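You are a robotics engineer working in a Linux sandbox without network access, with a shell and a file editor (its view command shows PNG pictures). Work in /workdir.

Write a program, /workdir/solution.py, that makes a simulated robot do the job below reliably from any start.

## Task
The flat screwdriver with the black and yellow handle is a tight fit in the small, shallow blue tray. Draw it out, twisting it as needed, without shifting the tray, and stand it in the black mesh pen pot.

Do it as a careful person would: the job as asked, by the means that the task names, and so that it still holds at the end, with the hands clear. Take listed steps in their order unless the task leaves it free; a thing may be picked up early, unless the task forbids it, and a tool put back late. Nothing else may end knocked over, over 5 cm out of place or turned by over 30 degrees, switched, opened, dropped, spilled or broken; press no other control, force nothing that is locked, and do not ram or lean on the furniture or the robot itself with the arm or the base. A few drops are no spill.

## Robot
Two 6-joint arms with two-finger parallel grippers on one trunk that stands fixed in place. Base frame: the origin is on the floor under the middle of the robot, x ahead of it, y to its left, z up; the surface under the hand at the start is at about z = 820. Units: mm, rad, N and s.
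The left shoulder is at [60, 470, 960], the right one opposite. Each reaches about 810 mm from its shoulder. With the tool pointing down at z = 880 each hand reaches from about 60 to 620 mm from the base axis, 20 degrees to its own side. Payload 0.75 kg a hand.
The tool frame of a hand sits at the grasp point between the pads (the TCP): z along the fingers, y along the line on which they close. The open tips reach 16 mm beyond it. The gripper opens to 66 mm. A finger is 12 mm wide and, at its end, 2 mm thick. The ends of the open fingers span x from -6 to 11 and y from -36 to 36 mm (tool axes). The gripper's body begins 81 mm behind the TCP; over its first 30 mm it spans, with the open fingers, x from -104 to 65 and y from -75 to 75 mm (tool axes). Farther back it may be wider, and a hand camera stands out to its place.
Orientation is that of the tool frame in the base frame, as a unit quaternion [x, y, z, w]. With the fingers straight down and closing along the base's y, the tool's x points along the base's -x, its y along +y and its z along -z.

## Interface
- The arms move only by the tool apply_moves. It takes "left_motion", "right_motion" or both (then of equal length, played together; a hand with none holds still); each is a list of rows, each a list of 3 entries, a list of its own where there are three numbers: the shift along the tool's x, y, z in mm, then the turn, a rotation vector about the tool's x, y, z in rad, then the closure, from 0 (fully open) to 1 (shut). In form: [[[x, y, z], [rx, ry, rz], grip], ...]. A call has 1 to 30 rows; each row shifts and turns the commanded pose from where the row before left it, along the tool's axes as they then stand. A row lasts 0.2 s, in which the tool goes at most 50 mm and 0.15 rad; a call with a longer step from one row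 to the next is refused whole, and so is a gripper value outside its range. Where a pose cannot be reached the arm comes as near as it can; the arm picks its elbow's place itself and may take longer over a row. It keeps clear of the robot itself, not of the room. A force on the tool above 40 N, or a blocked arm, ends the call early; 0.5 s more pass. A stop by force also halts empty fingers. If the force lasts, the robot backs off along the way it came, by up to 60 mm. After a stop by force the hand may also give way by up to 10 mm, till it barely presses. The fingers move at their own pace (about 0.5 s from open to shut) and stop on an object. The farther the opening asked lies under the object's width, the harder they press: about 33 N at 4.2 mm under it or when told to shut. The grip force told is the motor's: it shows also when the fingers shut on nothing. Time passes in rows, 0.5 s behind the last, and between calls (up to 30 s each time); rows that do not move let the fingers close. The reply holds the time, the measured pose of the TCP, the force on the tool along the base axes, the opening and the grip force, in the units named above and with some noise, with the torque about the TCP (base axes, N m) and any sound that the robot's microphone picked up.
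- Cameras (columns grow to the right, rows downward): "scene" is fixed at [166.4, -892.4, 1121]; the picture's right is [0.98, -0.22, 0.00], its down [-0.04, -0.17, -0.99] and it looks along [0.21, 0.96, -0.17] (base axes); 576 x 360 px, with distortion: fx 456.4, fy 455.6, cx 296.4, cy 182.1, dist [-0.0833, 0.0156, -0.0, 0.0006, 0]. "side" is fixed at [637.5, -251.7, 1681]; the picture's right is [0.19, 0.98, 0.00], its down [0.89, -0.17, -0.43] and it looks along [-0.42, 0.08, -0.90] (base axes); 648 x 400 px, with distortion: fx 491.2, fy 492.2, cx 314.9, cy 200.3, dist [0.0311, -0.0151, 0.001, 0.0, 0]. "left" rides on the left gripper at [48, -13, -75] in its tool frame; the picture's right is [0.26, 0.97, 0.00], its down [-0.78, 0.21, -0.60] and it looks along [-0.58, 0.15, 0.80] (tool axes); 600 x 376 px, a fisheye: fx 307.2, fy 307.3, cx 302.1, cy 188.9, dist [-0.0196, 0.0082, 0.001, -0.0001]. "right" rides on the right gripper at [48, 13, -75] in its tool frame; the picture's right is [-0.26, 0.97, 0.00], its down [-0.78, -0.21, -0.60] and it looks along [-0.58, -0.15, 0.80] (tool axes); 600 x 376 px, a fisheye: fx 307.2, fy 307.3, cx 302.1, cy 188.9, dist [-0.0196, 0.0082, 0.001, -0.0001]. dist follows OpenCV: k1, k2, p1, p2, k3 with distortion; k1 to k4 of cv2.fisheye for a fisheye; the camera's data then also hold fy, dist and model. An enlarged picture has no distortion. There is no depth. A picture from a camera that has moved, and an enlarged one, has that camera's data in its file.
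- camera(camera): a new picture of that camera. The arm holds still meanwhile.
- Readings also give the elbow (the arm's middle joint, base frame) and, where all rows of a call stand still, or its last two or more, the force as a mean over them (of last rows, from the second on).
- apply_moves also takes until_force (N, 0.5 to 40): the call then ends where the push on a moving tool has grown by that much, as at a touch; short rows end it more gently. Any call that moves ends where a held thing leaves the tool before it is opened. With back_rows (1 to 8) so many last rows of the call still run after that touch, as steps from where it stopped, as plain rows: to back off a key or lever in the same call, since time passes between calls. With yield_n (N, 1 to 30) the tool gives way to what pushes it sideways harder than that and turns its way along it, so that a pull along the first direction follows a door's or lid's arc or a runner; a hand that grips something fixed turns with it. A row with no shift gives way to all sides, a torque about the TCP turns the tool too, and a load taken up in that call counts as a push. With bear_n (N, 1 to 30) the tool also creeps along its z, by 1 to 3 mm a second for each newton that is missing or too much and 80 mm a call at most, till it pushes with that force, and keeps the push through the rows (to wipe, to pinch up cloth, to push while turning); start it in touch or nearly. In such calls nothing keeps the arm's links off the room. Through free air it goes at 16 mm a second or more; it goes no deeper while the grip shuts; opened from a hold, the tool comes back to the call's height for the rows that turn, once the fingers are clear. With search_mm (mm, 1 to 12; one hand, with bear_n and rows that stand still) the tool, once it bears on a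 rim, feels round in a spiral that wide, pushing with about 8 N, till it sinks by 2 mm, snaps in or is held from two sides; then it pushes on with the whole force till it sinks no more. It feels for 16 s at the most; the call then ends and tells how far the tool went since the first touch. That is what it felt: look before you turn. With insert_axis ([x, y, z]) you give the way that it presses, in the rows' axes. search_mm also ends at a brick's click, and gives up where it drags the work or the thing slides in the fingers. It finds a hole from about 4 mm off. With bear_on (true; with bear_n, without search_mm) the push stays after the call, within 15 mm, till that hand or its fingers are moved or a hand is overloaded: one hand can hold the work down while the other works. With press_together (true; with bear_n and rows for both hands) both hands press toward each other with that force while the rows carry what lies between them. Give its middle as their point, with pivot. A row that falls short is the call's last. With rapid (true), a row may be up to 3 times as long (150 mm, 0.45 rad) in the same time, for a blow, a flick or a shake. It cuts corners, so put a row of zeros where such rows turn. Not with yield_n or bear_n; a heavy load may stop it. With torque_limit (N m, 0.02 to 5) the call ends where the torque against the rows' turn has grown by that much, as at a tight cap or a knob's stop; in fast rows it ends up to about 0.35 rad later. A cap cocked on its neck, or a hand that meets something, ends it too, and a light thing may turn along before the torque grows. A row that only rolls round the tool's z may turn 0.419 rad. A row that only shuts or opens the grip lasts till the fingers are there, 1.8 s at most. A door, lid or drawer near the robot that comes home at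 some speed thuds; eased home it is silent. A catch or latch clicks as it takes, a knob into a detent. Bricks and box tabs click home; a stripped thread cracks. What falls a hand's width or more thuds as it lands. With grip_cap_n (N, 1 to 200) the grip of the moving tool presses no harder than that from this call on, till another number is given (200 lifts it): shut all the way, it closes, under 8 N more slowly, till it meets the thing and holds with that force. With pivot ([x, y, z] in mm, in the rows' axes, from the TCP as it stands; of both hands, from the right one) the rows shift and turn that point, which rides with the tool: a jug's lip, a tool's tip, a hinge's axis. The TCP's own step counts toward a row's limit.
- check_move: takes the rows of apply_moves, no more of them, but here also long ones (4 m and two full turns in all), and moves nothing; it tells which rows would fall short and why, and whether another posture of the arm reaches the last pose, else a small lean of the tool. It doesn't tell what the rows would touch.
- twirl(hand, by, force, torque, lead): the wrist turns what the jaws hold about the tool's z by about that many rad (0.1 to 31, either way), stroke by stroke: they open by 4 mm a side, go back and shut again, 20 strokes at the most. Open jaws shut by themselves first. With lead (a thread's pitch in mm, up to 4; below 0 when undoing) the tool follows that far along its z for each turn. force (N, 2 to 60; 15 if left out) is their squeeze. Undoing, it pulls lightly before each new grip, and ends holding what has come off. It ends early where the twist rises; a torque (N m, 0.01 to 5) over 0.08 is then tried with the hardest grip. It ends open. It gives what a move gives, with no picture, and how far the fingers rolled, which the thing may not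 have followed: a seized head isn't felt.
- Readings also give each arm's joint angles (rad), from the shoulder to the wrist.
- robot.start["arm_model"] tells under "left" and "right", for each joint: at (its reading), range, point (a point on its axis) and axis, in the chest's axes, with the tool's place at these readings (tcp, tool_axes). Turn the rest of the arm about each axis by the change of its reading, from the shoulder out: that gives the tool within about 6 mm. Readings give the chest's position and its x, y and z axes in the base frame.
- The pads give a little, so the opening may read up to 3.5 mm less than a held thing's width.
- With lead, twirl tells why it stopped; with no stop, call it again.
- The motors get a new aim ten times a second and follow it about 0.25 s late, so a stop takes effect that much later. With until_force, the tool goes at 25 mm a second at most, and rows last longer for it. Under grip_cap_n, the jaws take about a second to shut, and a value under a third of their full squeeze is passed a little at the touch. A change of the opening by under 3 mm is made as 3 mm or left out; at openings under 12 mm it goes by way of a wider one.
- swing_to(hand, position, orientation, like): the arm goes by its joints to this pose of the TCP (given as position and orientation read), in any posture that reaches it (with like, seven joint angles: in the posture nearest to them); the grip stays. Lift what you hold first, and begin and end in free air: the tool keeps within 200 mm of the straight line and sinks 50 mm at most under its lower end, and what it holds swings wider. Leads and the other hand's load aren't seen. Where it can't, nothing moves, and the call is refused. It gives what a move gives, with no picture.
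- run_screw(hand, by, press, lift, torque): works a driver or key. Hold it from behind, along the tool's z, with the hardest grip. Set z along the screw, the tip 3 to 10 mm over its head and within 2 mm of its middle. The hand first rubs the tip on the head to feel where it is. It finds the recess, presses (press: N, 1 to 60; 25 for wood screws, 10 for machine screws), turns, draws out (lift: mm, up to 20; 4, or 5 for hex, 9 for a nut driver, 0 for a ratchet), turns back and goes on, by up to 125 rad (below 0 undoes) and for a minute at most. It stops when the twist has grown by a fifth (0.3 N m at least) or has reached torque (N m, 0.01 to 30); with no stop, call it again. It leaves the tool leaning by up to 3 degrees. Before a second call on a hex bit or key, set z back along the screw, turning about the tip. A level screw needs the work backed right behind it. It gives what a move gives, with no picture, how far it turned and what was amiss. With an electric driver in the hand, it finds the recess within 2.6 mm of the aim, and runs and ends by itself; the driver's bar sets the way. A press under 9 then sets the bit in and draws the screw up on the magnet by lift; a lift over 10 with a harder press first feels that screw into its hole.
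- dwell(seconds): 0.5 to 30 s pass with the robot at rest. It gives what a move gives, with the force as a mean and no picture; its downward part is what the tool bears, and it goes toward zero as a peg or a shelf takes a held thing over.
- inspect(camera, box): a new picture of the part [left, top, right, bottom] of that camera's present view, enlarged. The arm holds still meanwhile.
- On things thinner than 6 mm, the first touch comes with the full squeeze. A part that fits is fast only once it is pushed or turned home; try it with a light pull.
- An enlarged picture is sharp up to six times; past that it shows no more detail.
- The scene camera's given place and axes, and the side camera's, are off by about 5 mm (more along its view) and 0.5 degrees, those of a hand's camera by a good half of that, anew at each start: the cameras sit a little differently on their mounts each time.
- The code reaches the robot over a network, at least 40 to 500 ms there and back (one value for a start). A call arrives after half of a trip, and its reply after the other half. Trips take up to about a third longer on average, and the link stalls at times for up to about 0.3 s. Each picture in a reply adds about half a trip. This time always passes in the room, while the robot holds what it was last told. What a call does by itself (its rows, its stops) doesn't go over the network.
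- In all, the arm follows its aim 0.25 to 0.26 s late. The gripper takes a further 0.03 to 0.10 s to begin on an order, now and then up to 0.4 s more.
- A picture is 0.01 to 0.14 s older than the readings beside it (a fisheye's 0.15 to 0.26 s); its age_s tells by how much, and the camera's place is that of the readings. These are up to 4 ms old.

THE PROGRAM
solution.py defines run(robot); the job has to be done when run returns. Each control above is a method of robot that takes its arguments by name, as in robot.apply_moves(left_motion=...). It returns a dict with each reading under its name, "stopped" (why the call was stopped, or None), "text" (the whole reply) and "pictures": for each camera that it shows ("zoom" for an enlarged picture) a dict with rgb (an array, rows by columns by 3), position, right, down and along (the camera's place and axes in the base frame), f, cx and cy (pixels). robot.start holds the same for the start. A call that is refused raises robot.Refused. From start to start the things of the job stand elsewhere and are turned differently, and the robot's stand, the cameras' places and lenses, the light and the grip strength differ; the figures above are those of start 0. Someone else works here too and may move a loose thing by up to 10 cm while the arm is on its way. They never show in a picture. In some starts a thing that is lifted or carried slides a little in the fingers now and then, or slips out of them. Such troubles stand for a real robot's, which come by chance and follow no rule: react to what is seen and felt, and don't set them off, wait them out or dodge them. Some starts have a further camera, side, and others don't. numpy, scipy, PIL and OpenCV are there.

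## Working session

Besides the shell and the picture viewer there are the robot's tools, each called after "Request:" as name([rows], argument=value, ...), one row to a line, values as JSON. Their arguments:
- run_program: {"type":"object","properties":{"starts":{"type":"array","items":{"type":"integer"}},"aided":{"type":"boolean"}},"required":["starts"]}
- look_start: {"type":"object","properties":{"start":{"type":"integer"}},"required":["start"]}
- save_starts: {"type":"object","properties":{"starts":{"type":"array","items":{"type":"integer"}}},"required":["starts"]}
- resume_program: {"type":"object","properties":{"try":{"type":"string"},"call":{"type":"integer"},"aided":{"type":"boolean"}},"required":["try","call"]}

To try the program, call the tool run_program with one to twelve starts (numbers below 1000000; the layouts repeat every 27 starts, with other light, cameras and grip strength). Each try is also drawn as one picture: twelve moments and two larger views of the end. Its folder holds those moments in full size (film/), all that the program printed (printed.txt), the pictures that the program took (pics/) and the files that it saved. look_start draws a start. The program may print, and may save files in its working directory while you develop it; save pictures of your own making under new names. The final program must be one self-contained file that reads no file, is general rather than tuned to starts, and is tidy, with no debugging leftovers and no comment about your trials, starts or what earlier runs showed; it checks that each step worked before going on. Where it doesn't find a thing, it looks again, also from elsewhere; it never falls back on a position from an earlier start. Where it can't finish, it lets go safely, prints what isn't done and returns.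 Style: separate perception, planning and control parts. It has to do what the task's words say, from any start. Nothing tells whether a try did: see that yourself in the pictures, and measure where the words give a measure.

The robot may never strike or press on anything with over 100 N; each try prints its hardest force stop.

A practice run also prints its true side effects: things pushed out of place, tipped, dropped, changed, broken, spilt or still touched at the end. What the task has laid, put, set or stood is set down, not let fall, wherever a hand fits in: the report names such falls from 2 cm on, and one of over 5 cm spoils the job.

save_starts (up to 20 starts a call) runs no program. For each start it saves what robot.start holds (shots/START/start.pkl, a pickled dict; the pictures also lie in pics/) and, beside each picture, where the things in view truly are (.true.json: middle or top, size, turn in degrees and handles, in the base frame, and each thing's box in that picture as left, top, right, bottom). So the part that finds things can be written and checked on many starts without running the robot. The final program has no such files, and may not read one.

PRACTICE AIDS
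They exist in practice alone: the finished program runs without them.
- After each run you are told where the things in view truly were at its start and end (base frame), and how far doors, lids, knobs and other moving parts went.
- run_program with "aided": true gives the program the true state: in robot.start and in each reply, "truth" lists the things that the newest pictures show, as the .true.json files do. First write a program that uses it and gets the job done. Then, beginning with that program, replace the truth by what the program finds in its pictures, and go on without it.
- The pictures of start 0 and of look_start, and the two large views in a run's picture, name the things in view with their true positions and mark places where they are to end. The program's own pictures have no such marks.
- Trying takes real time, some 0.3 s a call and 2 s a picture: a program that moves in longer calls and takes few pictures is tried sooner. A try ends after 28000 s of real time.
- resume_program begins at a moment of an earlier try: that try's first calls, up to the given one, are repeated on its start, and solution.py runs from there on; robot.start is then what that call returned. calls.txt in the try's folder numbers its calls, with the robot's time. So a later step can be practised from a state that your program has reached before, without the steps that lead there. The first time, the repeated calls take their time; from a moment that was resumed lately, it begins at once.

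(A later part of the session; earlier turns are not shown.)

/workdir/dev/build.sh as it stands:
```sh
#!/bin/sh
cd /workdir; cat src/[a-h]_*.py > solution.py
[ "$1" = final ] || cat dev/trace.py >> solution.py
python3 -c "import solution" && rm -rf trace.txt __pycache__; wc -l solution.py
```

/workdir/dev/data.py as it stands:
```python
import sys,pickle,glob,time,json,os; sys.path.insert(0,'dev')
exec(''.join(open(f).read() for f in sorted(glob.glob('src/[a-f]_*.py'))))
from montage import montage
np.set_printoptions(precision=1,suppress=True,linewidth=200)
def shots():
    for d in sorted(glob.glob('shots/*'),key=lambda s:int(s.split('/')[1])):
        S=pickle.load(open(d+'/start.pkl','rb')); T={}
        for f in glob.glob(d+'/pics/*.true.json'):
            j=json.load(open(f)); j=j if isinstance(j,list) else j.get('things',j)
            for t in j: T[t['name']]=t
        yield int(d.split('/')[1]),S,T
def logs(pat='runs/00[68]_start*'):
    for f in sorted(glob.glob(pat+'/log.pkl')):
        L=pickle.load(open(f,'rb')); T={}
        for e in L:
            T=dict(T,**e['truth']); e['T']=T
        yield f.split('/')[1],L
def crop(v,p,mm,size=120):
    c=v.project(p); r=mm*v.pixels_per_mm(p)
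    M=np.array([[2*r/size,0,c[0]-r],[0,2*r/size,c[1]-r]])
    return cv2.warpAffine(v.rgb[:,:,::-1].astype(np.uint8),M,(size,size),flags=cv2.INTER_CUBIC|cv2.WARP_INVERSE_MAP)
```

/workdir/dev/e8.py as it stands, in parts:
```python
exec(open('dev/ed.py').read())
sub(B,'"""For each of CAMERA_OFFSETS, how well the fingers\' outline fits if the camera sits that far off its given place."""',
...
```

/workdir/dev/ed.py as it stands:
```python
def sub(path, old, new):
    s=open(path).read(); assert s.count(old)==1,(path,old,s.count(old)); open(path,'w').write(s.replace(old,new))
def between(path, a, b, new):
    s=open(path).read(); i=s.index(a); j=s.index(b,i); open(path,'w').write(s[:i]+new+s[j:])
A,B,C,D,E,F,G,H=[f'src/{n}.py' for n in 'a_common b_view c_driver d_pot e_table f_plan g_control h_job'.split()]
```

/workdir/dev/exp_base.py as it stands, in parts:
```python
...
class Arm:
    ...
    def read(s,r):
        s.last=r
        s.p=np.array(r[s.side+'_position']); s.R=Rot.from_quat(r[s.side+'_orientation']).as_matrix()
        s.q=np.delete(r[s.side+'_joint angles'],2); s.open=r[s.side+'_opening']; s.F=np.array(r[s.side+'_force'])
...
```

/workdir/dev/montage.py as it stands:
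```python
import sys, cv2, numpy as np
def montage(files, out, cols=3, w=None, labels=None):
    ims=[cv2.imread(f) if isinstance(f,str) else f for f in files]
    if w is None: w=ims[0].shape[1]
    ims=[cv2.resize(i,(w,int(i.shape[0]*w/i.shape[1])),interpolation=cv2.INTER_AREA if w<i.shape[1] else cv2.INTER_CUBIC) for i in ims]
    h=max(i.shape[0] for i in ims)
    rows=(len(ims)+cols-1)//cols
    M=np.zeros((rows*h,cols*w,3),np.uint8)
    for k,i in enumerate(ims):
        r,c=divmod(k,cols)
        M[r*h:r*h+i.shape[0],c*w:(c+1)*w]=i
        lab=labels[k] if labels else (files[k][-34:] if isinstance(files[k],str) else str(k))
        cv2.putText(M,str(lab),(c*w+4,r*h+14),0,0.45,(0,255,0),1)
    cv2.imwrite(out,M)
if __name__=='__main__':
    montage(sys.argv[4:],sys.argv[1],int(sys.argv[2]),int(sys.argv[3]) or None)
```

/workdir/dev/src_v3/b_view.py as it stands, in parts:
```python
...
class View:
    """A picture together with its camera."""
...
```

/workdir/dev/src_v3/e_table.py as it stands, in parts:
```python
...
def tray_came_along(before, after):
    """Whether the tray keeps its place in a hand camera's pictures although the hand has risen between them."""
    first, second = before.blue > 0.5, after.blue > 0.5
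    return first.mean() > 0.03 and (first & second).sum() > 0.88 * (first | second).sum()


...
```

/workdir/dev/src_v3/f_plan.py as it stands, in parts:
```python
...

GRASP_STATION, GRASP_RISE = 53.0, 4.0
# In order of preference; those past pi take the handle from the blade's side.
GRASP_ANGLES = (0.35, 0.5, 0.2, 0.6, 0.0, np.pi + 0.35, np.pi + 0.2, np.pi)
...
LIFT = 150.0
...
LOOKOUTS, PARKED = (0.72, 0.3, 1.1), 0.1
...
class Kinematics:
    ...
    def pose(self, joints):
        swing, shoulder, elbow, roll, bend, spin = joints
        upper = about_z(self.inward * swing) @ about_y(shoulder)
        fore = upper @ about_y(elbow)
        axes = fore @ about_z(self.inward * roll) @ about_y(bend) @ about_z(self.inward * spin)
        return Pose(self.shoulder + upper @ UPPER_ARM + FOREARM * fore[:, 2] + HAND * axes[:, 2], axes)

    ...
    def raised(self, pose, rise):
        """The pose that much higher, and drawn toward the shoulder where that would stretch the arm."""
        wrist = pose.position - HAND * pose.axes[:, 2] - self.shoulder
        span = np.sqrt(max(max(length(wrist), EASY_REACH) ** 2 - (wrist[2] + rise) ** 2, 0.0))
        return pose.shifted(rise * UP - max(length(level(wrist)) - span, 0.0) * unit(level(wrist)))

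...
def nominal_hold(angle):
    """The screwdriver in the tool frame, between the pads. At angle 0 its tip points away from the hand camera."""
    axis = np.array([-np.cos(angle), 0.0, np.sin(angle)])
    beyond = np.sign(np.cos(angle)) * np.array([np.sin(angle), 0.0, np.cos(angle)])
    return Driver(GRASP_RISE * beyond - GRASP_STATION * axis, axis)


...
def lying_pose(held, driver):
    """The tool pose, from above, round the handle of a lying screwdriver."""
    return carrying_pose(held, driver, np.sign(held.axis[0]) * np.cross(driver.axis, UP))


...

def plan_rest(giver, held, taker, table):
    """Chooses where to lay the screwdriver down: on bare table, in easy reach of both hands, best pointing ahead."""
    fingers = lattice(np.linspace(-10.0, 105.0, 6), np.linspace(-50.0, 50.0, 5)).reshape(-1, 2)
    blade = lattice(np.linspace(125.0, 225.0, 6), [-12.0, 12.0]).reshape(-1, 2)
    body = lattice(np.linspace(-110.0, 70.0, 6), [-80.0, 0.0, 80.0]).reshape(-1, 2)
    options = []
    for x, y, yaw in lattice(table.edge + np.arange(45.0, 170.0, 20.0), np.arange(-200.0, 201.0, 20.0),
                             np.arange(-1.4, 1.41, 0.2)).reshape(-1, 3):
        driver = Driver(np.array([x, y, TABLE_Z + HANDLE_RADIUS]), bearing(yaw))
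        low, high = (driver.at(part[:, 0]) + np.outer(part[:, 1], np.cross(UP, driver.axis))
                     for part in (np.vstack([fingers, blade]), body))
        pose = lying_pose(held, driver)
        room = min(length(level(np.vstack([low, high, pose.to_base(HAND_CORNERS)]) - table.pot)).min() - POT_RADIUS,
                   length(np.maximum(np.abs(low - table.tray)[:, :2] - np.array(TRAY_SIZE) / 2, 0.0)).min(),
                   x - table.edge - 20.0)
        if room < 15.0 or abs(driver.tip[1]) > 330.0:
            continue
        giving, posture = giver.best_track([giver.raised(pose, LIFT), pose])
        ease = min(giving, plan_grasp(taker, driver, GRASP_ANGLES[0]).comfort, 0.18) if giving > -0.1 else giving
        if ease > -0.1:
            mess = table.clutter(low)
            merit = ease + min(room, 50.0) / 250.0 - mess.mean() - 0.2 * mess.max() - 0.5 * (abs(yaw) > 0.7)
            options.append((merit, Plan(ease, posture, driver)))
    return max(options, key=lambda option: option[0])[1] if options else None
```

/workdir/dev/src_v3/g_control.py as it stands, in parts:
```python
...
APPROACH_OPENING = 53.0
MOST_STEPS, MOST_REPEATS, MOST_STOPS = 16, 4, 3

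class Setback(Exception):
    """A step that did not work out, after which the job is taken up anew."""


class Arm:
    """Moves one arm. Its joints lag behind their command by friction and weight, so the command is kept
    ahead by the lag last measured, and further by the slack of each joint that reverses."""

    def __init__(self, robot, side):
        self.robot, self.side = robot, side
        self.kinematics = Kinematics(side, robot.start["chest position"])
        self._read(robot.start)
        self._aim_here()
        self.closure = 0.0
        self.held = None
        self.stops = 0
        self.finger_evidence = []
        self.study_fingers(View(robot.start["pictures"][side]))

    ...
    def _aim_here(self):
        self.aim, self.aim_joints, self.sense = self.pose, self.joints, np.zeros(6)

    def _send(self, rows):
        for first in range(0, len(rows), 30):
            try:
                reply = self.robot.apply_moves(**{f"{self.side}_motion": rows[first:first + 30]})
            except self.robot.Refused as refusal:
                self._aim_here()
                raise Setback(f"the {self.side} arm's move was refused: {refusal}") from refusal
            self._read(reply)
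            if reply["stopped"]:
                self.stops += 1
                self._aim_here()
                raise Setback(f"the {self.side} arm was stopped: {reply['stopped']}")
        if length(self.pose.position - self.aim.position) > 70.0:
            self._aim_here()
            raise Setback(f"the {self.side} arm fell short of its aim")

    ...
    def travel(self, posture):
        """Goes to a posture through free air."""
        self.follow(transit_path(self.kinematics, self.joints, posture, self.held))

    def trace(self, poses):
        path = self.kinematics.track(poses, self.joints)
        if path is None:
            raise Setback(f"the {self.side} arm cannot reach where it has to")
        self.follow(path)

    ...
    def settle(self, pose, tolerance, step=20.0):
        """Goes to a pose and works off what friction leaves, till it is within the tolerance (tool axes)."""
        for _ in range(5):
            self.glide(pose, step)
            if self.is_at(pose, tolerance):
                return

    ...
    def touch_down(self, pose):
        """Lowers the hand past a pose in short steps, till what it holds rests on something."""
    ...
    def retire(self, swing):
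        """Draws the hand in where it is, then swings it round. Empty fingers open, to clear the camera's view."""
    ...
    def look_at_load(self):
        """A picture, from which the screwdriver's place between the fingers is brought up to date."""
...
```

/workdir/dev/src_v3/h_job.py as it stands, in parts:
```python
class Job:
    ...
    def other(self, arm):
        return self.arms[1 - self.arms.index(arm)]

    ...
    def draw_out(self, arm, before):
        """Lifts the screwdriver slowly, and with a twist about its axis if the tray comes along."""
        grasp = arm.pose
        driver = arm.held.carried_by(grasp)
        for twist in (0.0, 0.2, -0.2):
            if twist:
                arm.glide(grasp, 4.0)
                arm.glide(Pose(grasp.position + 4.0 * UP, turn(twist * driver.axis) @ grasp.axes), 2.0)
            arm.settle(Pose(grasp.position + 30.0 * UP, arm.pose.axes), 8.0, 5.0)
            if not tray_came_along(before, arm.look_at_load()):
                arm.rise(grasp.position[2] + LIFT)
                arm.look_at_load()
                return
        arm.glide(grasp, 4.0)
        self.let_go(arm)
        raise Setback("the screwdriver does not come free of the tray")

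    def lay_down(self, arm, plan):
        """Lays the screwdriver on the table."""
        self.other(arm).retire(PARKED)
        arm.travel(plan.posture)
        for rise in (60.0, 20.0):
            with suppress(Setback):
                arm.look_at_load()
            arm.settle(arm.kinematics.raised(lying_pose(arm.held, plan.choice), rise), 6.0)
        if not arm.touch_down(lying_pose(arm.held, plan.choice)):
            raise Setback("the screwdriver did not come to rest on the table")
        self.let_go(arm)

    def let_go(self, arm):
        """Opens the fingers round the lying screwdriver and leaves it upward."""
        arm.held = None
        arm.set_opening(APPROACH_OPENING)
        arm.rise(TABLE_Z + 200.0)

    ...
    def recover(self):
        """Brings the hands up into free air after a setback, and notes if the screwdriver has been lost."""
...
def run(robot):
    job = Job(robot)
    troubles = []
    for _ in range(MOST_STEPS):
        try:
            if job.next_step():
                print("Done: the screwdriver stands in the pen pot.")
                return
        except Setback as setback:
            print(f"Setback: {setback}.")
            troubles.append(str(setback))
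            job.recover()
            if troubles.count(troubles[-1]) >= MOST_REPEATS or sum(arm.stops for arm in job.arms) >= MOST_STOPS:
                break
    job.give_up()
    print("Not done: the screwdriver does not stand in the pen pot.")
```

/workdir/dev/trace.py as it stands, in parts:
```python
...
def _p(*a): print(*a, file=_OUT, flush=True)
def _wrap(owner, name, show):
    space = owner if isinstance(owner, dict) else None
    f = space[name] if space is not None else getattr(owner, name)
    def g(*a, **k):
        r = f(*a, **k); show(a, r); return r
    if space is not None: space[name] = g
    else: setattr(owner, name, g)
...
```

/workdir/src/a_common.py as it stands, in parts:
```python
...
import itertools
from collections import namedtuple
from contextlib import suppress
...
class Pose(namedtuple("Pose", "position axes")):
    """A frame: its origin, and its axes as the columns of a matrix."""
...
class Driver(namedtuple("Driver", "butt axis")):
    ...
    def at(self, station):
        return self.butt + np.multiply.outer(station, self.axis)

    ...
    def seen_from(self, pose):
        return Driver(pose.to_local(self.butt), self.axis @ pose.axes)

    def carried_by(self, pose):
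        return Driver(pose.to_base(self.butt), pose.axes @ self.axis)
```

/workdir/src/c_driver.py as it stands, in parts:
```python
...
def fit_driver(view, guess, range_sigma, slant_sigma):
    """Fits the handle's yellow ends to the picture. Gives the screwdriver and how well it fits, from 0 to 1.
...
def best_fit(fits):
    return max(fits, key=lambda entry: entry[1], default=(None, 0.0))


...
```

```bash
cd /workdir; md5sum solution.py; ls runs/022_start147 runs/022_start147/pics | tr '\n' ' '; echo; cat runs/022_start147/calls.txt | sed -n 60,180p | awk '{printf "%s %s %s | ", $1,$2,$4} END {print ""}'; cat dev/trace.py
```

```text
2577f76e6d71081d914e96b95bcf7ce8  solution.py
runs/022_start147: calls.txt film film.png pics printed.txt solution.py  runs/022_start147/pics: 000_left.json 000_left.png 000_right.json 000_right.png 000_scene.json 000_scene.png 000_side.json 000_side.png 003_right.json 003_right.png 008_left.json 008_left.png 009_scene.json 009_scene.png 010_side.json 010_side.png 017_right.json 017_right.png 020_right.json 020_right.png 024_right.json 024_right.png 028_right.json 028_right.png 032_right.json 032_right.png 035_right.json 035_right.png 039_right.json 039_right.png 042_left.json 042_left.png 043_scene.json 043_scene.png 044_side.json 044_side.png 049_right.json 049_right.png 053_right.json 053_right.png 075_left.json 075_left.png 079_left.json 079_left.png 083_left.json 083_left.png 086_left.json 086_left.png 090_left.json 090_left.png 094_left.json 094_left.png 098_left.json 098_left.png 101_left.json 101_left.png 105_left.json 105_left.png 111_right.json 111_right.png 117_left.json 117_left.png 118_scene.json 118_scene.png 119_side.json 119_side.png 125_left.json 125_left.png 129_left.json 129_left.png 132_left.json 132_left.png 135_left.json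 135_left.png 141_left.json 141_left.png 144_left.json 144_left.png 147_left.json 147_left.png 154_right.json 154_right.png 160_left.json 160_left.png 161_scene.json 161_scene.png 162_side.json 162_side.png 168_left.json 168_left.png 171_left.json 171_left.png 174_left.json 174_left.png 177_left.json 177_left.png 185_left.json 185_left.png 193_left.json 193_left.png 196_left.json 196_left.png 
60 88.3 apply_moves | 61 89.4 dwell | 62 89.4 camera | 63 91.1 apply_moves | 64 92.0 apply_moves | 65 93.1 dwell | 66 93.1 camera | 67 94.9 apply_moves | 68 95.9 dwell | 69 96.0 camera | 70 97.7 apply_moves | 71 98.7 dwell | 72 98.8 camera | 73 99.8 apply_moves | 74 100.9 dwell | 75 100.9 camera | 76 102.8 apply_moves | 77 103.8 apply_moves | 78 104.8 dwell | 79 104.9 camera | 80 106.6 apply_moves | 81 107.6 dwell | 82 107.7 camera | 83 110.2 apply_moves | 84 111.3 dwell | 85 111.3 camera | 86 114.5 apply_moves | 87 115.6 dwell | 88 115.6 camera | 89 118.4 apply_moves | 90 119.8 apply_moves | 91 122.3 apply_moves | 92 123.4 dwell | 93 123.5 camera | 94 126.9 apply_moves | 95 128.6 apply_moves | 96 130.4 apply_moves | 97 131.5 dwell | 98 131.5 camera | 99 131.6 camera | 100 131.7 camera | 101 138.9 apply_moves | 102 140.5 apply_moves | 103 143.3 apply_moves | 104 144.4 dwell | 105 144.4 camera | 106 145.9 apply_moves | 107 147.0 dwell | 108 147.0 camera | 109 148.8 apply_moves | 110 149.9 dwell | 111 150.0 camera | 112 151.7 apply_moves | 113 152.7 dwell | 114 152.8 camera | 115 154.7 apply_moves | 116 155.7 apply_moves | 117 156.6 apply_moves | 118 157.7 dwell | 119 157.7 camera | 120 159.4 apply_moves | 121 160.5 dwell | 122 160.5 camera | 123 162.6 apply_moves | 124 163.7 dwell | 125 163.7 camera | 126 166.9 apply_moves | 127 168.3 apply_moves | 128 169.6 apply_moves | 129 172.2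 apply_moves | 130 173.2 dwell | 131 173.3 camera | 132 175.9 apply_moves | 133 177.6 apply_moves | 134 179.0 apply_moves | 135 180.1 dwell | 136 180.1 camera | 137 180.2 camera | 138 180.3 camera | 139 187.0 apply_moves | 140 188.6 apply_moves | 141 191.3 apply_moves | 142 192.4 dwell | 143 192.4 camera | 144 193.6 apply_moves | 145 194.7 dwell | 146 194.7 camera | 147 196.4 apply_moves | 148 197.5 dwell | 149 197.5 camera | 150 199.4 apply_moves | 151 200.4 dwell | 152 200.5 camera | 153 202.4 apply_moves | 154 203.4 apply_moves | 155 204.3 apply_moves | 156 205.3 apply_moves | 157 206.3 apply_moves | 158 207.3 dwell | 159 207.4 camera | 160 208.4 apply_moves | 161 209.4 apply_moves | 162 210.4 apply_moves | 163 211.3 apply_moves | 164 212.3 apply_moves | 165 213.4 dwell | 166 213.4 camera | 167 215.1 apply_moves | 168 216.2 dwell | 169 216.2 camera | 170 219.0 apply_moves | 171 220.3 apply_moves | 172 223.1 apply_moves | 173 225.7 apply_moves | 174 228.2 apply_moves | 175 230.8 apply_moves | 


# ---- development tracing
import pickle as _pk, time as _tm
np.set_printoptions(precision=1, suppress=True, linewidth=220)
_OUT = open("trace.txt", "w"); _LOG = []
def _p(*a): print(*a, file=_OUT, flush=True)
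def _wrap(owner, name, show):
    space = owner if isinstance(owner, dict) else None
    f = space[name] if space is not None else getattr(owner, name)
    def g(*a, **k):
        r = f(*a, **k); show(a, r); return r
    if space is not None: space[name] = g
    else: setattr(owner, name, g)
def _enter(name):
    f = getattr(Job, name)
    def g(*a, **k):
        _p("==", name, [x.side if isinstance(x, Arm) else (round(x.comfort, 2), x.choice) if isinstance(x, Plan) else "" for x in a[1:]])
        try: return f(*a, **k)
        except Setback as s: _p("!!", name, s); raise
    setattr(Job, name, g)
for _n in "survey follow_hint pick draw_out deliver survey_table lay_down let_go stand scan_for_pot enter_pot seek_pot confirm recover give_up".split(): _enter(_n)
_D = lambda d: None if d is None else (d.middle, np.degrees([heading(d.axis), np.arcsin(d.axis[2])]))
_wrap(Arm, "glide", lambda a, r: _p("  glide", a[0].side[0], a[1].position, "err", a[0].pose.position - a[1].position, "tool", a[1].to_local(a[0].pose.position), "rot", np.degrees(rotvec_of(a[1].axes.T @ a[0].pose.axes)), "lag", a[0].pose.position - a[0].aim.position))
_wrap(Arm, "travel", lambda a, r: _p("  travel", a[0].side[0], a[0].pose.position, np.degrees(a[0].joints), "dq", np.degrees(a[0].joints - a[1])))
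_wrap(Arm, "touch_down", lambda a, r: _p("  touch", r, a[0].pose.position - a[1].position))
_wrap(Arm, "look_at_load", lambda a, r: _p("  held s %.1f" % -(a[0].held.butt @ a[0].held.axis), a[0].held.at(-a[0].held.butt @ a[0].held.axis), np.degrees(np.arcsin(a[0].held.axis[1:])), "open", a[0].opening))
_wrap(Arm, "look", lambda a, r: _LOG.append(dict(cam=a[0].side, rgb=r.rgb.astype(np.uint8), pose=tuple(r.pose), tool=tuple(a[0].pose), open=a[0].opening)) or _p("  look", len(_LOG) - 1, a[0].side[0], camera_offset(np.mean(a[0].finger_evidence, 0)), a[0].pose.to_local(r.pose.position) - camera_offset(np.mean(a[0].finger_evidence, 0))))
_G = globals()
_wrap(_G, "find_driver", lambda a, r: _p("  find_driver", _D(r[0]), round(r[1], 2)))
_wrap(_G, "find_driver_in_pot", lambda a, r: _p("  in_pot", _D(r[0]), round(r[1], 2)))
_wrap(_G, "fit_driver", lambda a, r: a[2:3] == (15.0,) and _p("  fit", _D(r[0]), round(r[1], 2)))
_wrap(_G, "fit_pot", lambda a, r: _p("  fit_pot", r[0], round(r[1], 2)))
_wrap(_G, "find_pot", lambda a, r: _p("  find_pot", r))
_wrap(_G, "find_tray", lambda a, r: _p("  find_tray", r))
_wrap(_G, "tray_came_along", lambda a, r: _p("  along", r, round(float(((a[0].blue > .5) & (a[1].blue > .5)).sum() / max(1, ((a[0].blue > .5) | (a[1].blue > .5)).sum())), 2)))
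_wrap(_G, "find_table_edge", lambda a, r: _p("  edge", r))
```

View /workdir/runs/022_start147/film.png

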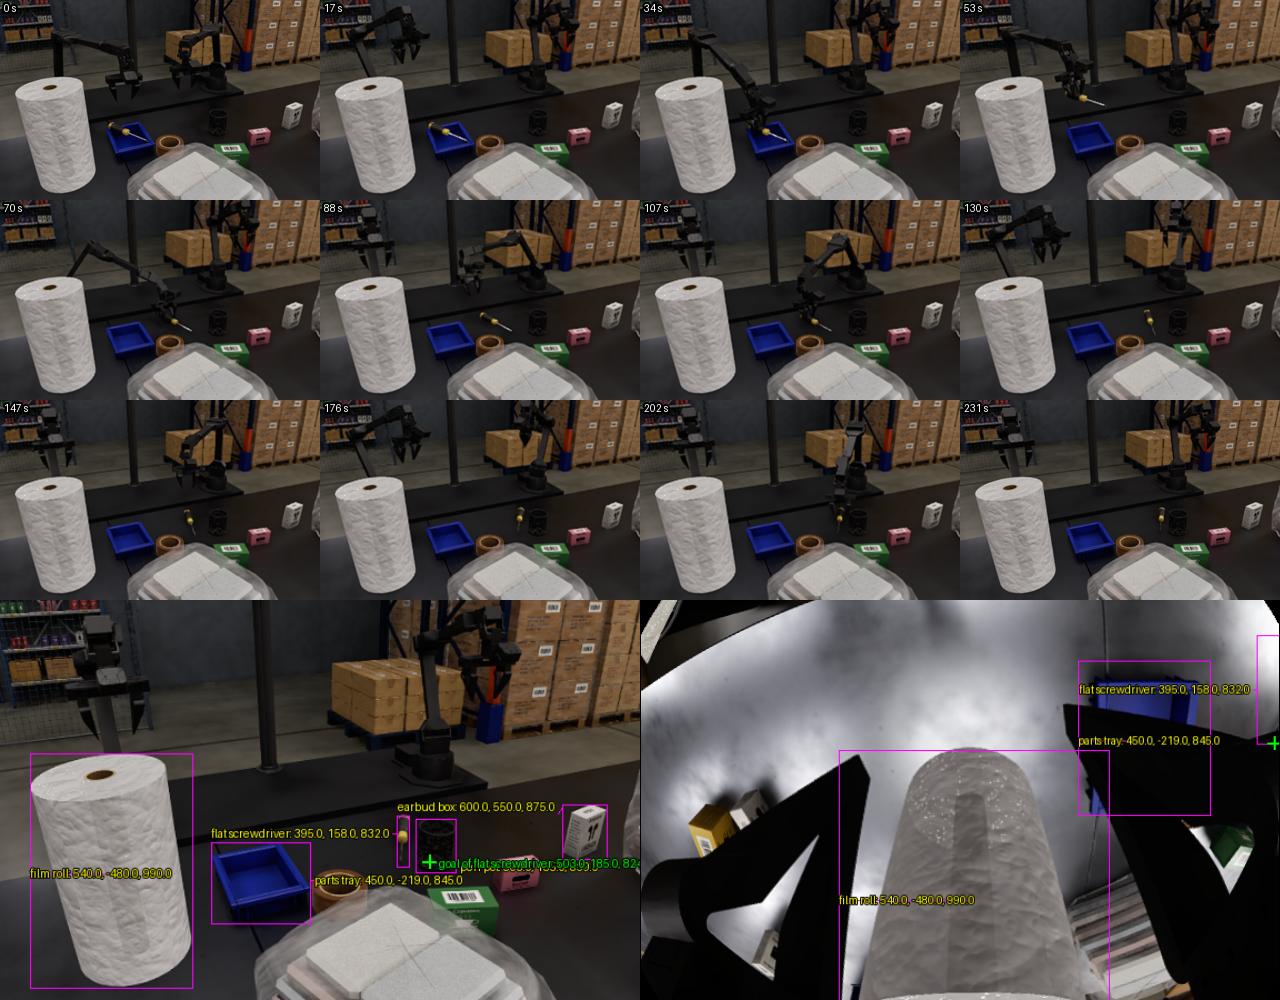

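```bash
cd /workdir && P=runs/022_start147/pics; python3 dev/montage.py /tmp/m1.png 4 480 $P/039_right.png $P/090_left.png $P/094_left.png $P/098_left.png $P/101_left.png $P/105_left.png $P/135_left.png $P/141_left.png $P/144_left.png $P/147_left.png $P/177_left.png $P/185_left.png $P/193_left.png $P/196_left.png; cat $P/101_left.json | head -c 1500
```

```text
{"position": [275.7, -8.1, 932.4], "right": [-0.6353, 0.7716, -0.0318], "down": [0.5035, 0.4451, 0.7405], "along": [0.5855, 0.4545, -0.6713], "f": 307.2, "cx": 302.1, "cy": 188.9, "fy": 307.3, "dist": [-0.0196, 0.0082, 0.001, -0.0001], "model": "fisheye", "age_s": 0.239}
```

View /tmp/m1.png

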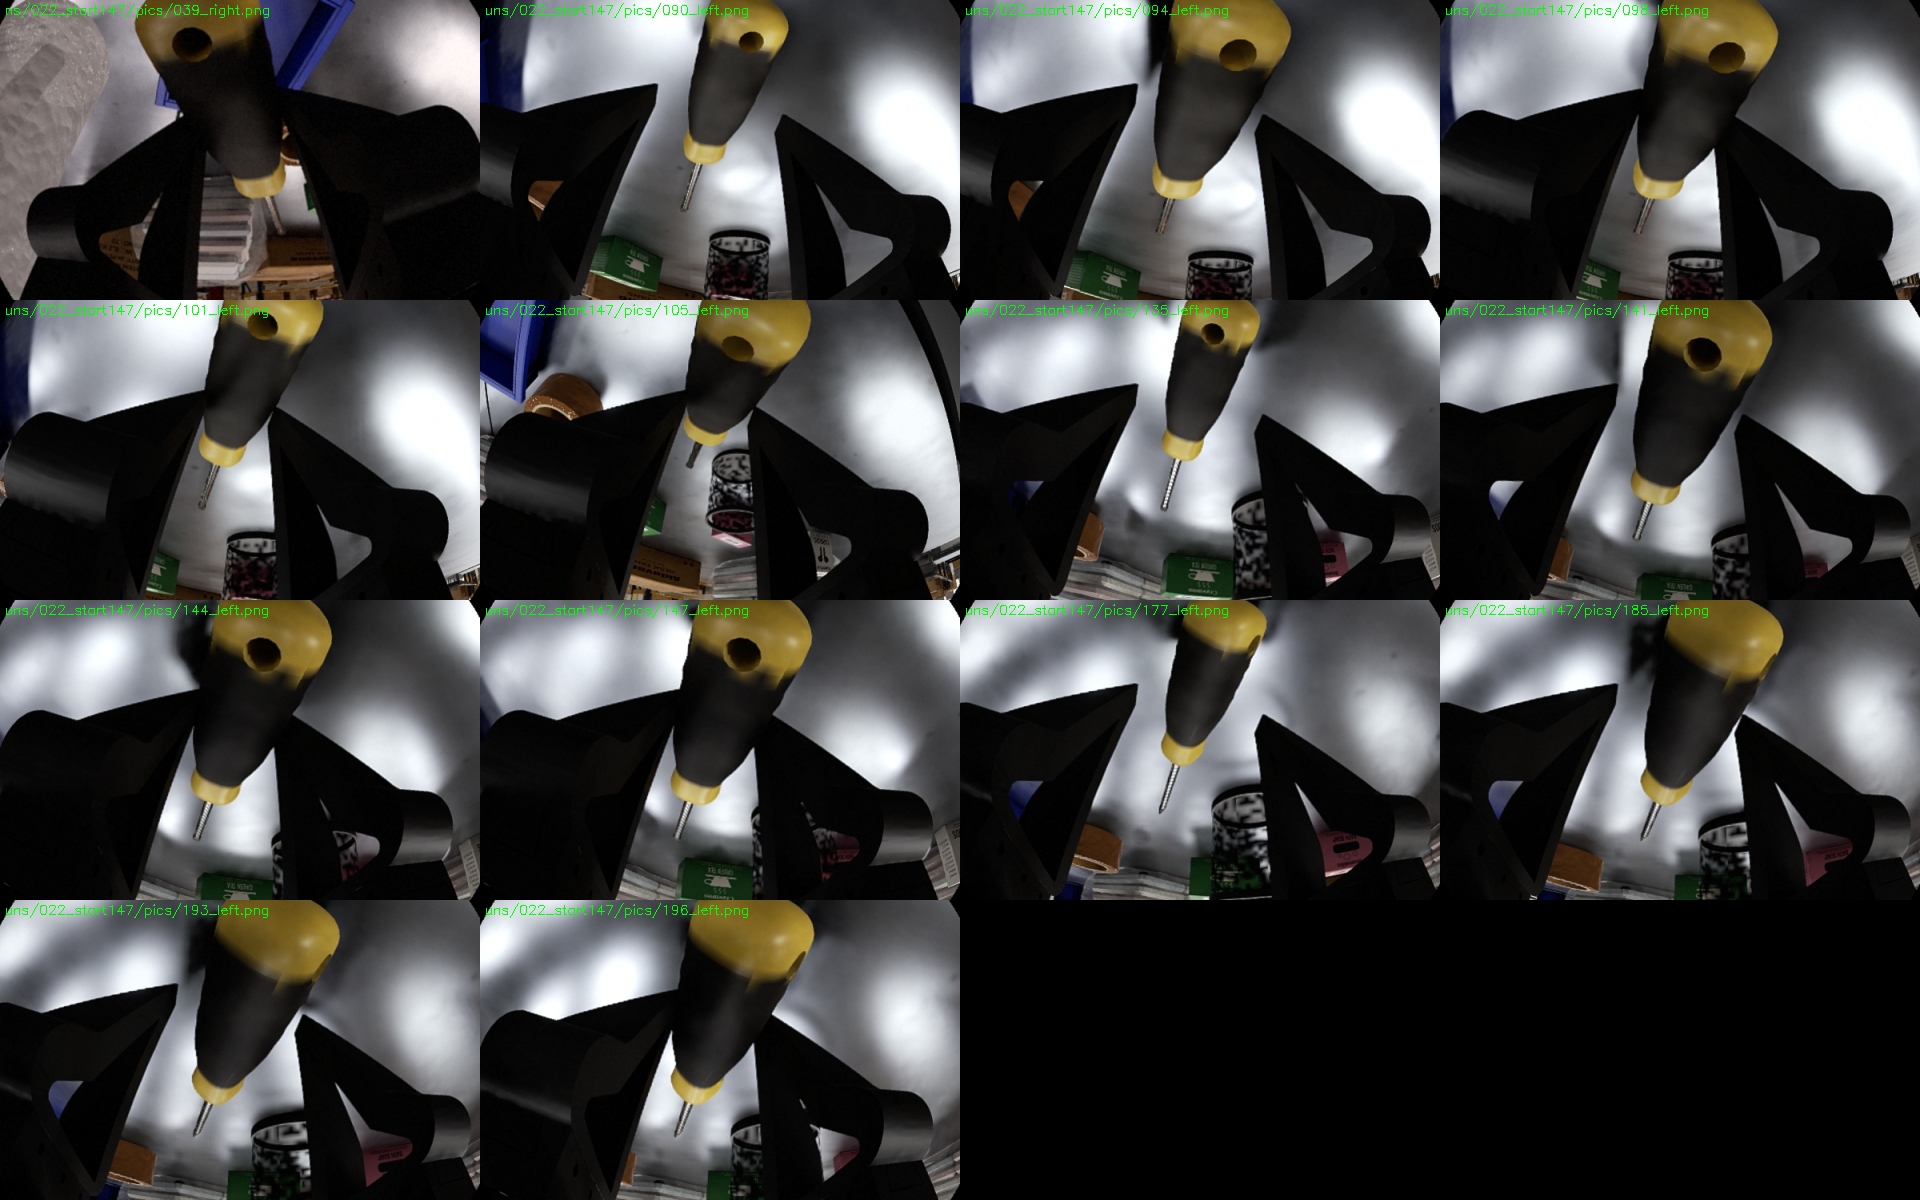

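```bash
cd /workdir && grep -l "left the tool" runs/*/printed.txt runs/*/trace.txt 2>/dev/null | while read f; do echo "$f: $(grep -c 'left the tool' $f) $(grep 'left the tool' $f | cut -c1-90 | head -3 | tr '\n' '|')"; done; cat > /tmp/t.py <<'EOF'
exec(open('dev/data.py').read())
def load(p):
    j=json.load(open(p+'.json')); j['rgb']=cv2.imread(p+'.png')[:,:,::-1]; return View(j)
def tool_of(v,side):
    s=1 if side=='left' else -1
    M=np.array([[0.26*s,0.97,0],[-0.78,0.21*s,-0.6],[-0.58,0.15*s,0.8]]).T
    u,_,vt=np.linalg.svd(M); M=u@vt
    R=v.pose.axes@M.T
    return Pose(v.pose.position-R@np.array([48,-13*s,-75.]),R)
for run,names in (('022_start147','032_right 035_right 039_right 049_right 053_right 094_left 098_left 101_left 105_left 141_left 144_left 147_left 193_left 196_left'),('021_start147','117_left 120_left 124_left')):
  for n in names.split():
    v=load(f'runs/{run}/pics/'+n); T=tool_of(v,n.split('_')[1])
    d,f=best_fit(fit_driver(v,nominal_hold(a).carried_by(T).__class__(nominal_hold(a).carried_by(T).butt+T.axes[:,2]*dz,nominal_hold(a).carried_by(T).axis),15.,0.2) for a in (0.35,0.6) for dz in (0,10))
    h=d.seen_from(T); s=-h.butt@h.axis
    print(run,n,'tcp',T.position,'station %.1f'%s,'axis pt',h.at(s),'ang',np.degrees(np.arcsin(h.axis[1:])),'fit %.2f'%f)
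EOF
python3 /tmp/t.py
```

```text
runs/011_start2/printed.txt: 1 Trying again: the left arm was stopped: stopped in row 7 (left hand): the held thing left |
runs/013_start101/printed.txt: 1 Trying again: the left arm was stopped: stopped in row 7 (left hand): the held thing left |
runs/014_start48/printed.txt: 1 Trying again: the left arm was stopped: stopped in row 5 (left hand): the held thing left |
runs/019_start1/printed.txt: 1 Setback: the right arm was stopped: stopped in row 7 (right hand): the held thing left the|
runs/019_start10/printed.txt: 1 Setback: the right arm was stopped: stopped in row 2 (right hand): the held thing left the|
runs/019_start2/printed.txt: 1 Setback: the left arm was stopped: stopped in row 7 (left hand): the held thing left the t|
runs/021_start147/printed.txt: 1 Setback: the left arm was stopped: stopped in row 10 (left hand): the held thing left the |
runs/021_start72/printed.txt: 1 Setback: the left arm was stopped: stopped in row 7 (left hand): the held thing left the t|
runs/022_start147/printed.txt: 3 Setback: the left arm was stopped: stopped in row 8 (left hand): the held thing left the t|Setback: the left arm was stopped: stopped in row 9 (left hand): the held thing left the t|Setback: the left arm was stopped: stopped in row 7 (left hand): the held thing left the t|
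runs/011_start2/trace.txt: 2 !! draw_out the left arm was stopped: stopped in row 7 (left hand): the held thing left th|!! pick the left arm was stopped: stopped in row 7 (left hand): the held thing left the to|
runs/013_start101/trace.txt: 3 !! draw_out the left arm was stopped: stopped in row 7 (left hand): the held thing left th|!! pick the left arm was stopped: stopped in row 7 (left hand): the held thing left the to|!! deliver the left arm was stopped: stopped in row 7 (left hand): the held thing left the|
runs/014_start48/trace.txt: 3 !! draw_out the left arm was stopped: stopped in row 5 (left hand): the held thing left th|!! pick the left arm was stopped: stopped in row 5 (left hand): the held thing left the to|!! deliver the left arm was stopped: stopped in row 5 (left hand): the held thing left the|
runs/019_start1/trace.txt: 2 !! draw_out the right arm was stopped: stopped in row 7 (right hand): the held thing left |!! pick the right arm was stopped: stopped in row 7 (right hand): the held thing left the |
runs/019_start10/trace.txt: 2 !! lay_down the right arm was stopped: stopped in row 2 (right hand): the held thing left |!! deliver the right arm was stopped: stopped in row 2 (right hand): the held thing left t|
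runs/019_start2/trace.txt: 3 !! draw_out the left arm was stopped: stopped in row 7 (left hand): the held thing left th|!! pick the left arm was stopped: stopped in row 7 (left hand): the held thing left the to|!! deliver the left arm was stopped: stopped in row 7 (left hand): the held thing left the|
022_start147 032_right tcp [ 399.3 -242.7  885.8] station 56.2 axis pt [1.6 0.5 4.7] ang [-0.7 19.2] fit 0.82
022_start147 035_right tcp [ 396.8 -243.9  911.6] station 56.1 axis pt [1.7 0.5 4.9] ang [-0.5 18.9] fit 0.83
022_start147 039_right tcp [ 395.2 -242.2 1036.7] station 56.2 axis pt [1.7 0.6 4.9] ang [-0.6 19.1] fit 0.81
022_start147 049_right tcp [325.5  20.6 990.9] station 57.1 axis pt [2.9 1.  6. ] ang [ 0.1 25.5] fit 0.81
022_start147 053_right tcp [324.4  23.5 900.8] station 57.2 axis pt [2.8 1.1 5.7] ang [-0. 26.] fit 0.81
022_start147 094_left tcp [326.7  29.8 844.4] station 51.7 axis pt [ 1.9 -3.5  5.5] ang [ 0.3 19.3] fit 0.86
022_start147 098_left tcp [327.   29.9 844.5] station 51.7 axis pt [ 1.9 -2.3  5.3] ang [-0.8 19.5] fit 0.85
022_start147 101_left tcp [325.6  30.8 868.4] station 49.7 axis pt [ 9.1 -2.7 21.6] ang [-0.5 22.9] fit 0.86
022_start147 105_left tcp [325.6  33.6 990.9] station 50.9 axis pt [ 7.1  1.3 12.4] ang [ 5.9 29.1] fit 0.09
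022_start147 141_left tcp [350.5 125.5 842. ] station 50.7 axis pt [ 1.3 -2.9  3.7] ang [-0.3 18.5] fit 0.85
022_start147 144_left tcp [350.6 125.4 841.9] station 50.9 axis pt [ 1.2 -3.   3.6] ang [-0.2 18.7] fit 0.85
022_start147 147_left tcp [349.4 124.7 870.3] station 50.8 axis pt [ 1.2 -3.   3.7] ang [-0.1 18.6] fit 0.85
022_start147 193_left tcp [352.2 189.9 841.6] station 51.8 axis pt [ 1.1 -2.3  3. ] ang [-0.9 19.6] fit 0.89
022_start147 196_left tcp [352.3 190.1 841.9] station 52.0 axis pt [ 1.1 -3.4  3. ] ang [-0.  19.9] fit 0.89
021_start147 117_left tcp [257.8  64.4 842.5] station 52.6 axis pt [ 0.9 -2.2  2.4] ang [-1.2 19.9] fit 0.88
021_start147 120_left tcp [256.4  64.3 870.5] station 51.8 axis pt [ 2.6 -2.2  5.2] ang [-1.3 25.8] fit 0.88
021_start147 124_left tcp [257.1  64.7 993.8] station 51.8 axis pt [ 2.5 -2.   5. ] ang [-1.1 25.9] fit 0.86
```

```bash
cd /workdir && cat > /tmp/t.py <<'EOF'
import re,glob,numpy as np
np.set_printoptions(precision=1,suppress=True,linewidth=200)
rows=[]
for f in sorted(glob.glob('runs/01[0-9]_*/trace.txt')+glob.glob('runs/020_*/trace.txt')):
    ph=''
    for l in open(f):
        if l.startswith('=='): ph=l.split()[1]
        m=re.match(r'\s+held s (\S+) \[(.*?)\] \[(.*?)\] open (\S+)',l)
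        if m:
            p=np.array(m[2].split(),float); a=np.array(m[3].split(),float)
            rows.append((f.split('/')[1],ph,float(m[1]),np.sign(p[2])*np.hypot(p[0],p[2]),a[1],float(m[4])))
for ph in sorted({r[1] for r in rows}):
    d=np.array([r[3] for r in rows if r[1]==ph]); o=np.array([r[5] for r in rows if r[1]==ph])
    print(ph,len(d),'depth',np.percentile(d,[0,5,50,95,99,100]),'open',np.percentile(o,[0,5,50,100]))
for r in rows:
    if r[3]>9: print(r[0],r[1],np.array(r[2:]))
EOF
python3 /tmp/t.py; for r in 011_start2 013_start101 014_start48 019_start1 019_start2; do echo "--- $r"; grep -B7 -m1 "left the tool" runs/$r/trace.txt | cut -c1-200; done
```

```text
draw_out 271 depth [-1.2  1.6  4.3  7.2 13.4 19.3] open [27.6 30.5 31.3 33.1]
enter_pot 146 depth [-1.9  1.4  5.1  7.   8.5 13.9] open [28.5 29.  31.4 32.6]
lay_down 92 depth [-0.5  1.4  4.3 14.8 20.  20.6] open [27.3 30.4 31.3 33.1]
pick 141 depth [ 0.3  1.6  4.2  6.8  7.6 10.7] open [27.6 30.7 31.3 33.1]
scan_for_pot 225 depth [-1.8  3.1  5.4  7.1  7.6  7.8] open [28.5 30.1 31.3 32.6]
stand 82 depth [1.8 1.9 4.8 7.1 7.6 7.7] open [24.7 30.3 31.3 32.1]
017_start10 enter_pot [48.  13.9 54.4 28.5]
017_start10 lay_down [56.3 12.7 56.  27.3]
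017_start10 lay_down [55.9 14.8 58.4 27.3]
019_start10 draw_out [56.1 18.4 -7.9 31. ]
019_start10 draw_out [55.6 19.3 -5.8 30.7]
019_start10 lay_down [56.  20.  -4.4 30.4]
019_start10 lay_down [55.7 19.7 -4.3 30.4]
019_start15 pick [ 53.6  10.7 -34.9  31.3]
019_start15 draw_out [ 54.8  13.  -37.8  31.3]
019_start15 draw_out [ 56.3  14.5 -39.4  31.3]
019_start15 lay_down [ 54.7  14.8 -40.4  31.3]
019_start15 lay_down [ 55.6  15.6 -41.9  31.3]
020_start24 lay_down [44.  10.5 35.2 31.5]
020_start24 lay_down [38.1 20.6 53.4 31.5]
--- 011_start2
  glide l [385.9  67.1 843.8] err [-0.6 -0.   1.6] tool [ 0.   0.3 -1.7] rot [ 0.2 -0.  -0.4] lag [ 1.1 -2.7  8.1]
  look 16 l [-3.   1.   2.4] [ 48.  -12.7 -74.6]
  fit (array([382. ,  64.3, 838.2]), array([34.4, -2.3])) 0.81
  look 17 l [-3.   1.   2.4] [ 48.2 -12.9 -74.9]
  fit (array([381.8,  64.1, 838.4]), array([34.3, -2.2])) 0.81
  held s 54.7 [ 2.  -0.9  5.7] [-0.4 19.4] open 32.0
== draw_out ['left', '']
!! draw_out the left arm was stopped: stopped in row 7 (left hand): the held thing left the tool; the commanded pose is now the measured one
--- 013_start101
  glide l [414.9  36.3 841.4] err [-2.1 -1.1 -2.1] tool [ 2.8 -0.6  1.5] rot [ 0.1  0.5 -0.1] lag [ -3.5   4.5 -19.3]
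  look 35 l [ 2.7  1.  -0.7] [ 48.1 -12.7 -75.1]
  fit (array([411.8,  34.7, 837.1]), array([12. , -5.2])) 0.83
  look 36 l [ 2.7  1.  -0.7] [ 47.8 -12.7 -75. ]
  fit (array([412.1,  33.4, 837.8]), array([12.6, -5.4])) 0.83
  held s 50.9 [ 1.5 -0.5  4.3] [ 0.5 19.1] open 32.0
== draw_out ['left', '']
!! draw_out the left arm was stopped: stopped in row 7 (left hand): the held thing left the tool; the commanded pose is now the measured one
--- 014_start48
== draw_out ['left', '']
  glide l [443.8  28.1 871.7] err [ -1.1   2.1 -10.3] tool [3.2 2.3 9.8] rot [-1.1  0.4 -0.2] lag [ -2.6   3.6 -25.8]
  glide l [443.8  28.1 871.7] err [ 0.2 -0.7  4.1] tool [-1.1 -0.7 -4. ] rot [ 0.4 -0.2  0.1] lag [ -2.    2.4 -21.2]
  look 18 l [ 1.   2.  -4.4] [ 47.8 -12.4 -75. ]
  fit (array([441.4,  26.3, 873.2]), array([10.8, -4. ])) 0.82
  held s 52.4 [ 1.1 -0.3  3.2] [ 0.5 18.6] open 32.0
  along False 0.25
!! draw_out the left arm was stopped: stopped in row 5 (left hand): the held thing left the tool; the commanded pose is now the measured one
--- 019_start1
  fit (array([ 463.7, -246. ,  852.4]), array([106.4,  14.7])) 0.72
  find_driver (array([ 463.9, -245.5,  851.7]), array([106.9,  15.8])) 0.74
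  fit (array([ 463.7, -246. ,  852.4]), array([106.4,  14.6])) 0.72
  look 23 r [-2.1 -1.  -5.7] [ 48.7  13.6 -74.2]
  fit (array([ 464. , -245.9,  852.5]), array([106.2,  14.3])) 0.72
  held s 55.0 [-0.2 -0.   1.6] [-1.  -8.4] open 31.9
== draw_out ['right', '']
!! draw_out the right arm was stopped: stopped in row 7 (right hand): the held thing left the tool; the commanded pose is now the measured one
--- 019_start2
  glide l [382.   71.6 845.8] err [ 1.8  1.7 -0.7] tool [-2.1  0.5  1.3] rot [ 0.  -0.1 -0.7] lag [ -0.8   0.2 -13.3]
  look 29 l [-3.2  1.   2.5] [ 47.9 -12.9 -75. ]
  fit (array([378.8,  69.7, 838.8]), array([32.3, -3.3])) 0.8
  look 30 l [-3.2  1.   2.5] [ 48.  -12.7 -75.1]
  fit (array([378.7,  69.1, 839.8]), array([32.8, -3.7])) 0.78
  held s 56.5 [ 2.2 -0.9  6. ] [-0.4 19.7] open 32.0
== draw_out ['left', '']
!! draw_out the left arm was stopped: stopped in row 7 (left hand): the held thing left the tool; the commanded pose is now the measured one
```

```bash
cd /workdir && python3 - <<'EOF'
exec(open('dev/ed.py').read())
sub(F,"GRASP_STATION, GRASP_RISE = 53.0, 4.0\n","GRASP_STATION, GRASP_RISE, MOST_RISE = 53.0, 4.0, 15.0\n")
sub(F,'''def plan_rest(giver''','''def at_fingertips(held):
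    """Whether the handle's axis has slid so far out that only the ends of the fingers still pinch it."""
    nearest = held.at(-held.butt @ held.axis)
    return nearest[2] > 0.0 and np.hypot(nearest[0], nearest[2]) > MOST_RISE


def plan_rest(giver''')
sub(G,"MOST_STEPS, MOST_REPEATS, MOST_STOPS = 16, 4, 3","MOST_STEPS, MOST_REPEATS, MOST_STOPS = 24, 4, 3")
sub(G,'''after which the job is taken up anew."""

''','''after which the job is taken up anew."""


class Slip(Setback):
    """The screwdriver has slid in the fingers or out of them, which is no reason to give up."""

''')
sub(G,'''                self.stops += 1
                self._aim_here()
''','''                self._aim_here()
                if "left the tool" in reply["stopped"]:
                    raise Slip(f"the screwdriver slipped out of the {self.side} hand")
                self.stops += 1
''')
sub(H,'''            if not tray_came_along(before, arm.look_at_load()):
                arm.rise(grasp.position[2] + LIFT)
                arm.look_at_load()
                return
''','''            if not tray_came_along(before, self.check_hold(arm, driver)):
                arm.rise(grasp.position[2] + LIFT)
                self.check_hold(arm, driver)
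                return
''')
between(H,"    def lay_down(self, arm, plan):","    def let_go(self, arm):",'''    def check_hold(self, arm, place):
        """A picture of the lifted screwdriver. If it is about to fall, it is put back in its place for a new grasp."""
        view = arm.look_at_load()
        if at_fingertips(arm.held):
            self.set_down(arm, place)
            raise Slip("the screwdriver slid to the fingertips")
        return view

    def lay_down(self, arm, plan):
        """Carries the screwdriver to a place on the table and leaves it there."""
        self.other(arm).retire(PARKED)
        arm.travel(plan.posture)
        self.set_down(arm, plan.choice)

    def set_down(self, arm, place):
        """Lowers the screwdriver to a place under the hand till it rests there, and lets go."""
        for rise in (60.0, 20.0):
            if arm.pose.position[2] > lying_pose(arm.held, place).position[2] + rise:
                with suppress(Setback):
                    arm.look_at_load()
                arm.settle(arm.kinematics.raised(lying_pose(arm.held, place), rise), 6.0)
        if not arm.touch_down(lying_pose(arm.held, place)):
            raise Setback("the screwdriver did not come to rest")
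        self.let_go(arm)

''')
sub(H,'''    troubles = []
''','''    troubles = Counter()
''')
sub(H,'''            troubles.append(str(setback))
            job.recover()
            if troubles.count(troubles[-1]) >= MOST_REPEATS or sum(arm.stops for arm in job.arms) >= MOST_STOPS:
''','''            troubles[str(setback)] += not isinstance(setback, Slip)
            job.recover()
            if max(troubles.values()) >= MOST_REPEATS or sum(arm.stops for arm in job.arms) >= MOST_STOPS:
''')
sub(A,"from collections import namedtuple","from collections import Counter, namedtuple")
sub('dev/trace.py',"deliver survey_table lay_down let_go","deliver survey_table lay_down set_down let_go")
open('dev/trace.py','a').write('''
_wrap(Arm, "_read", lambda a, r: a[0].__dict__.get("closure", 0) > 0.9 and _p("    reply", a[0].side[0], "open", a[1][a[0].side + "_opening"], "grip", a[1].get(a[0].side + "_grasp_force"), "z", a[0].pose.position[2], a[1].get("stopped") and a[1]["text"].replace("\\n", " | ")[:900]))
''')
EOF
dev/build.sh; awk 'length>120' src/*.py
```

```text
1334 solution.py
```

Request:
run_program(starts=[147])

```text
start 147: the program ran to its end; ended at 167 s after 130 calls; force stops 0; side effects: none; picture: runs/023_start147/film.png
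truly, at the start (base frame, mm): flat screwdriver middle [443.0, -217.0, 880.0], turned 35.0 degrees; desk pen pot top [503.0, 185.0, 824.0], turned -32.0 degrees; parts tray middle [450.0, -220.0, 845.0], turned 0.0 degrees; pen pot middle [503.0, 185.0, 869.0], turned -32.0 degrees; tape roll middle [560.0, -80.0, 844.0], turned 0.0 degrees; film roll middle [540.0, -480.0, 990.0], turned 0.0 degrees; soap box middle [650.0, 300.0, 850.0], turned 80.0 degrees; tea box middle [720.0, 100.0, 855.0], turned 70.0 degrees
truly, at the end (base frame, mm): flat screwdriver middle [532.0, 186.0, 920.0], turned -162.0 degrees; desk pen pot top [502.0, 184.0, 824.0], turned -32.0 degrees; parts tray middle [450.0, -220.0, 845.0], turned 0.0 degrees; film roll middle [540.0, -480.0, 990.0], turned 0.0 degrees; pen pot middle [502.0, 184.0, 869.0], turned -32.0 degrees
Done: the screwdriver stands in the pen pot.
```

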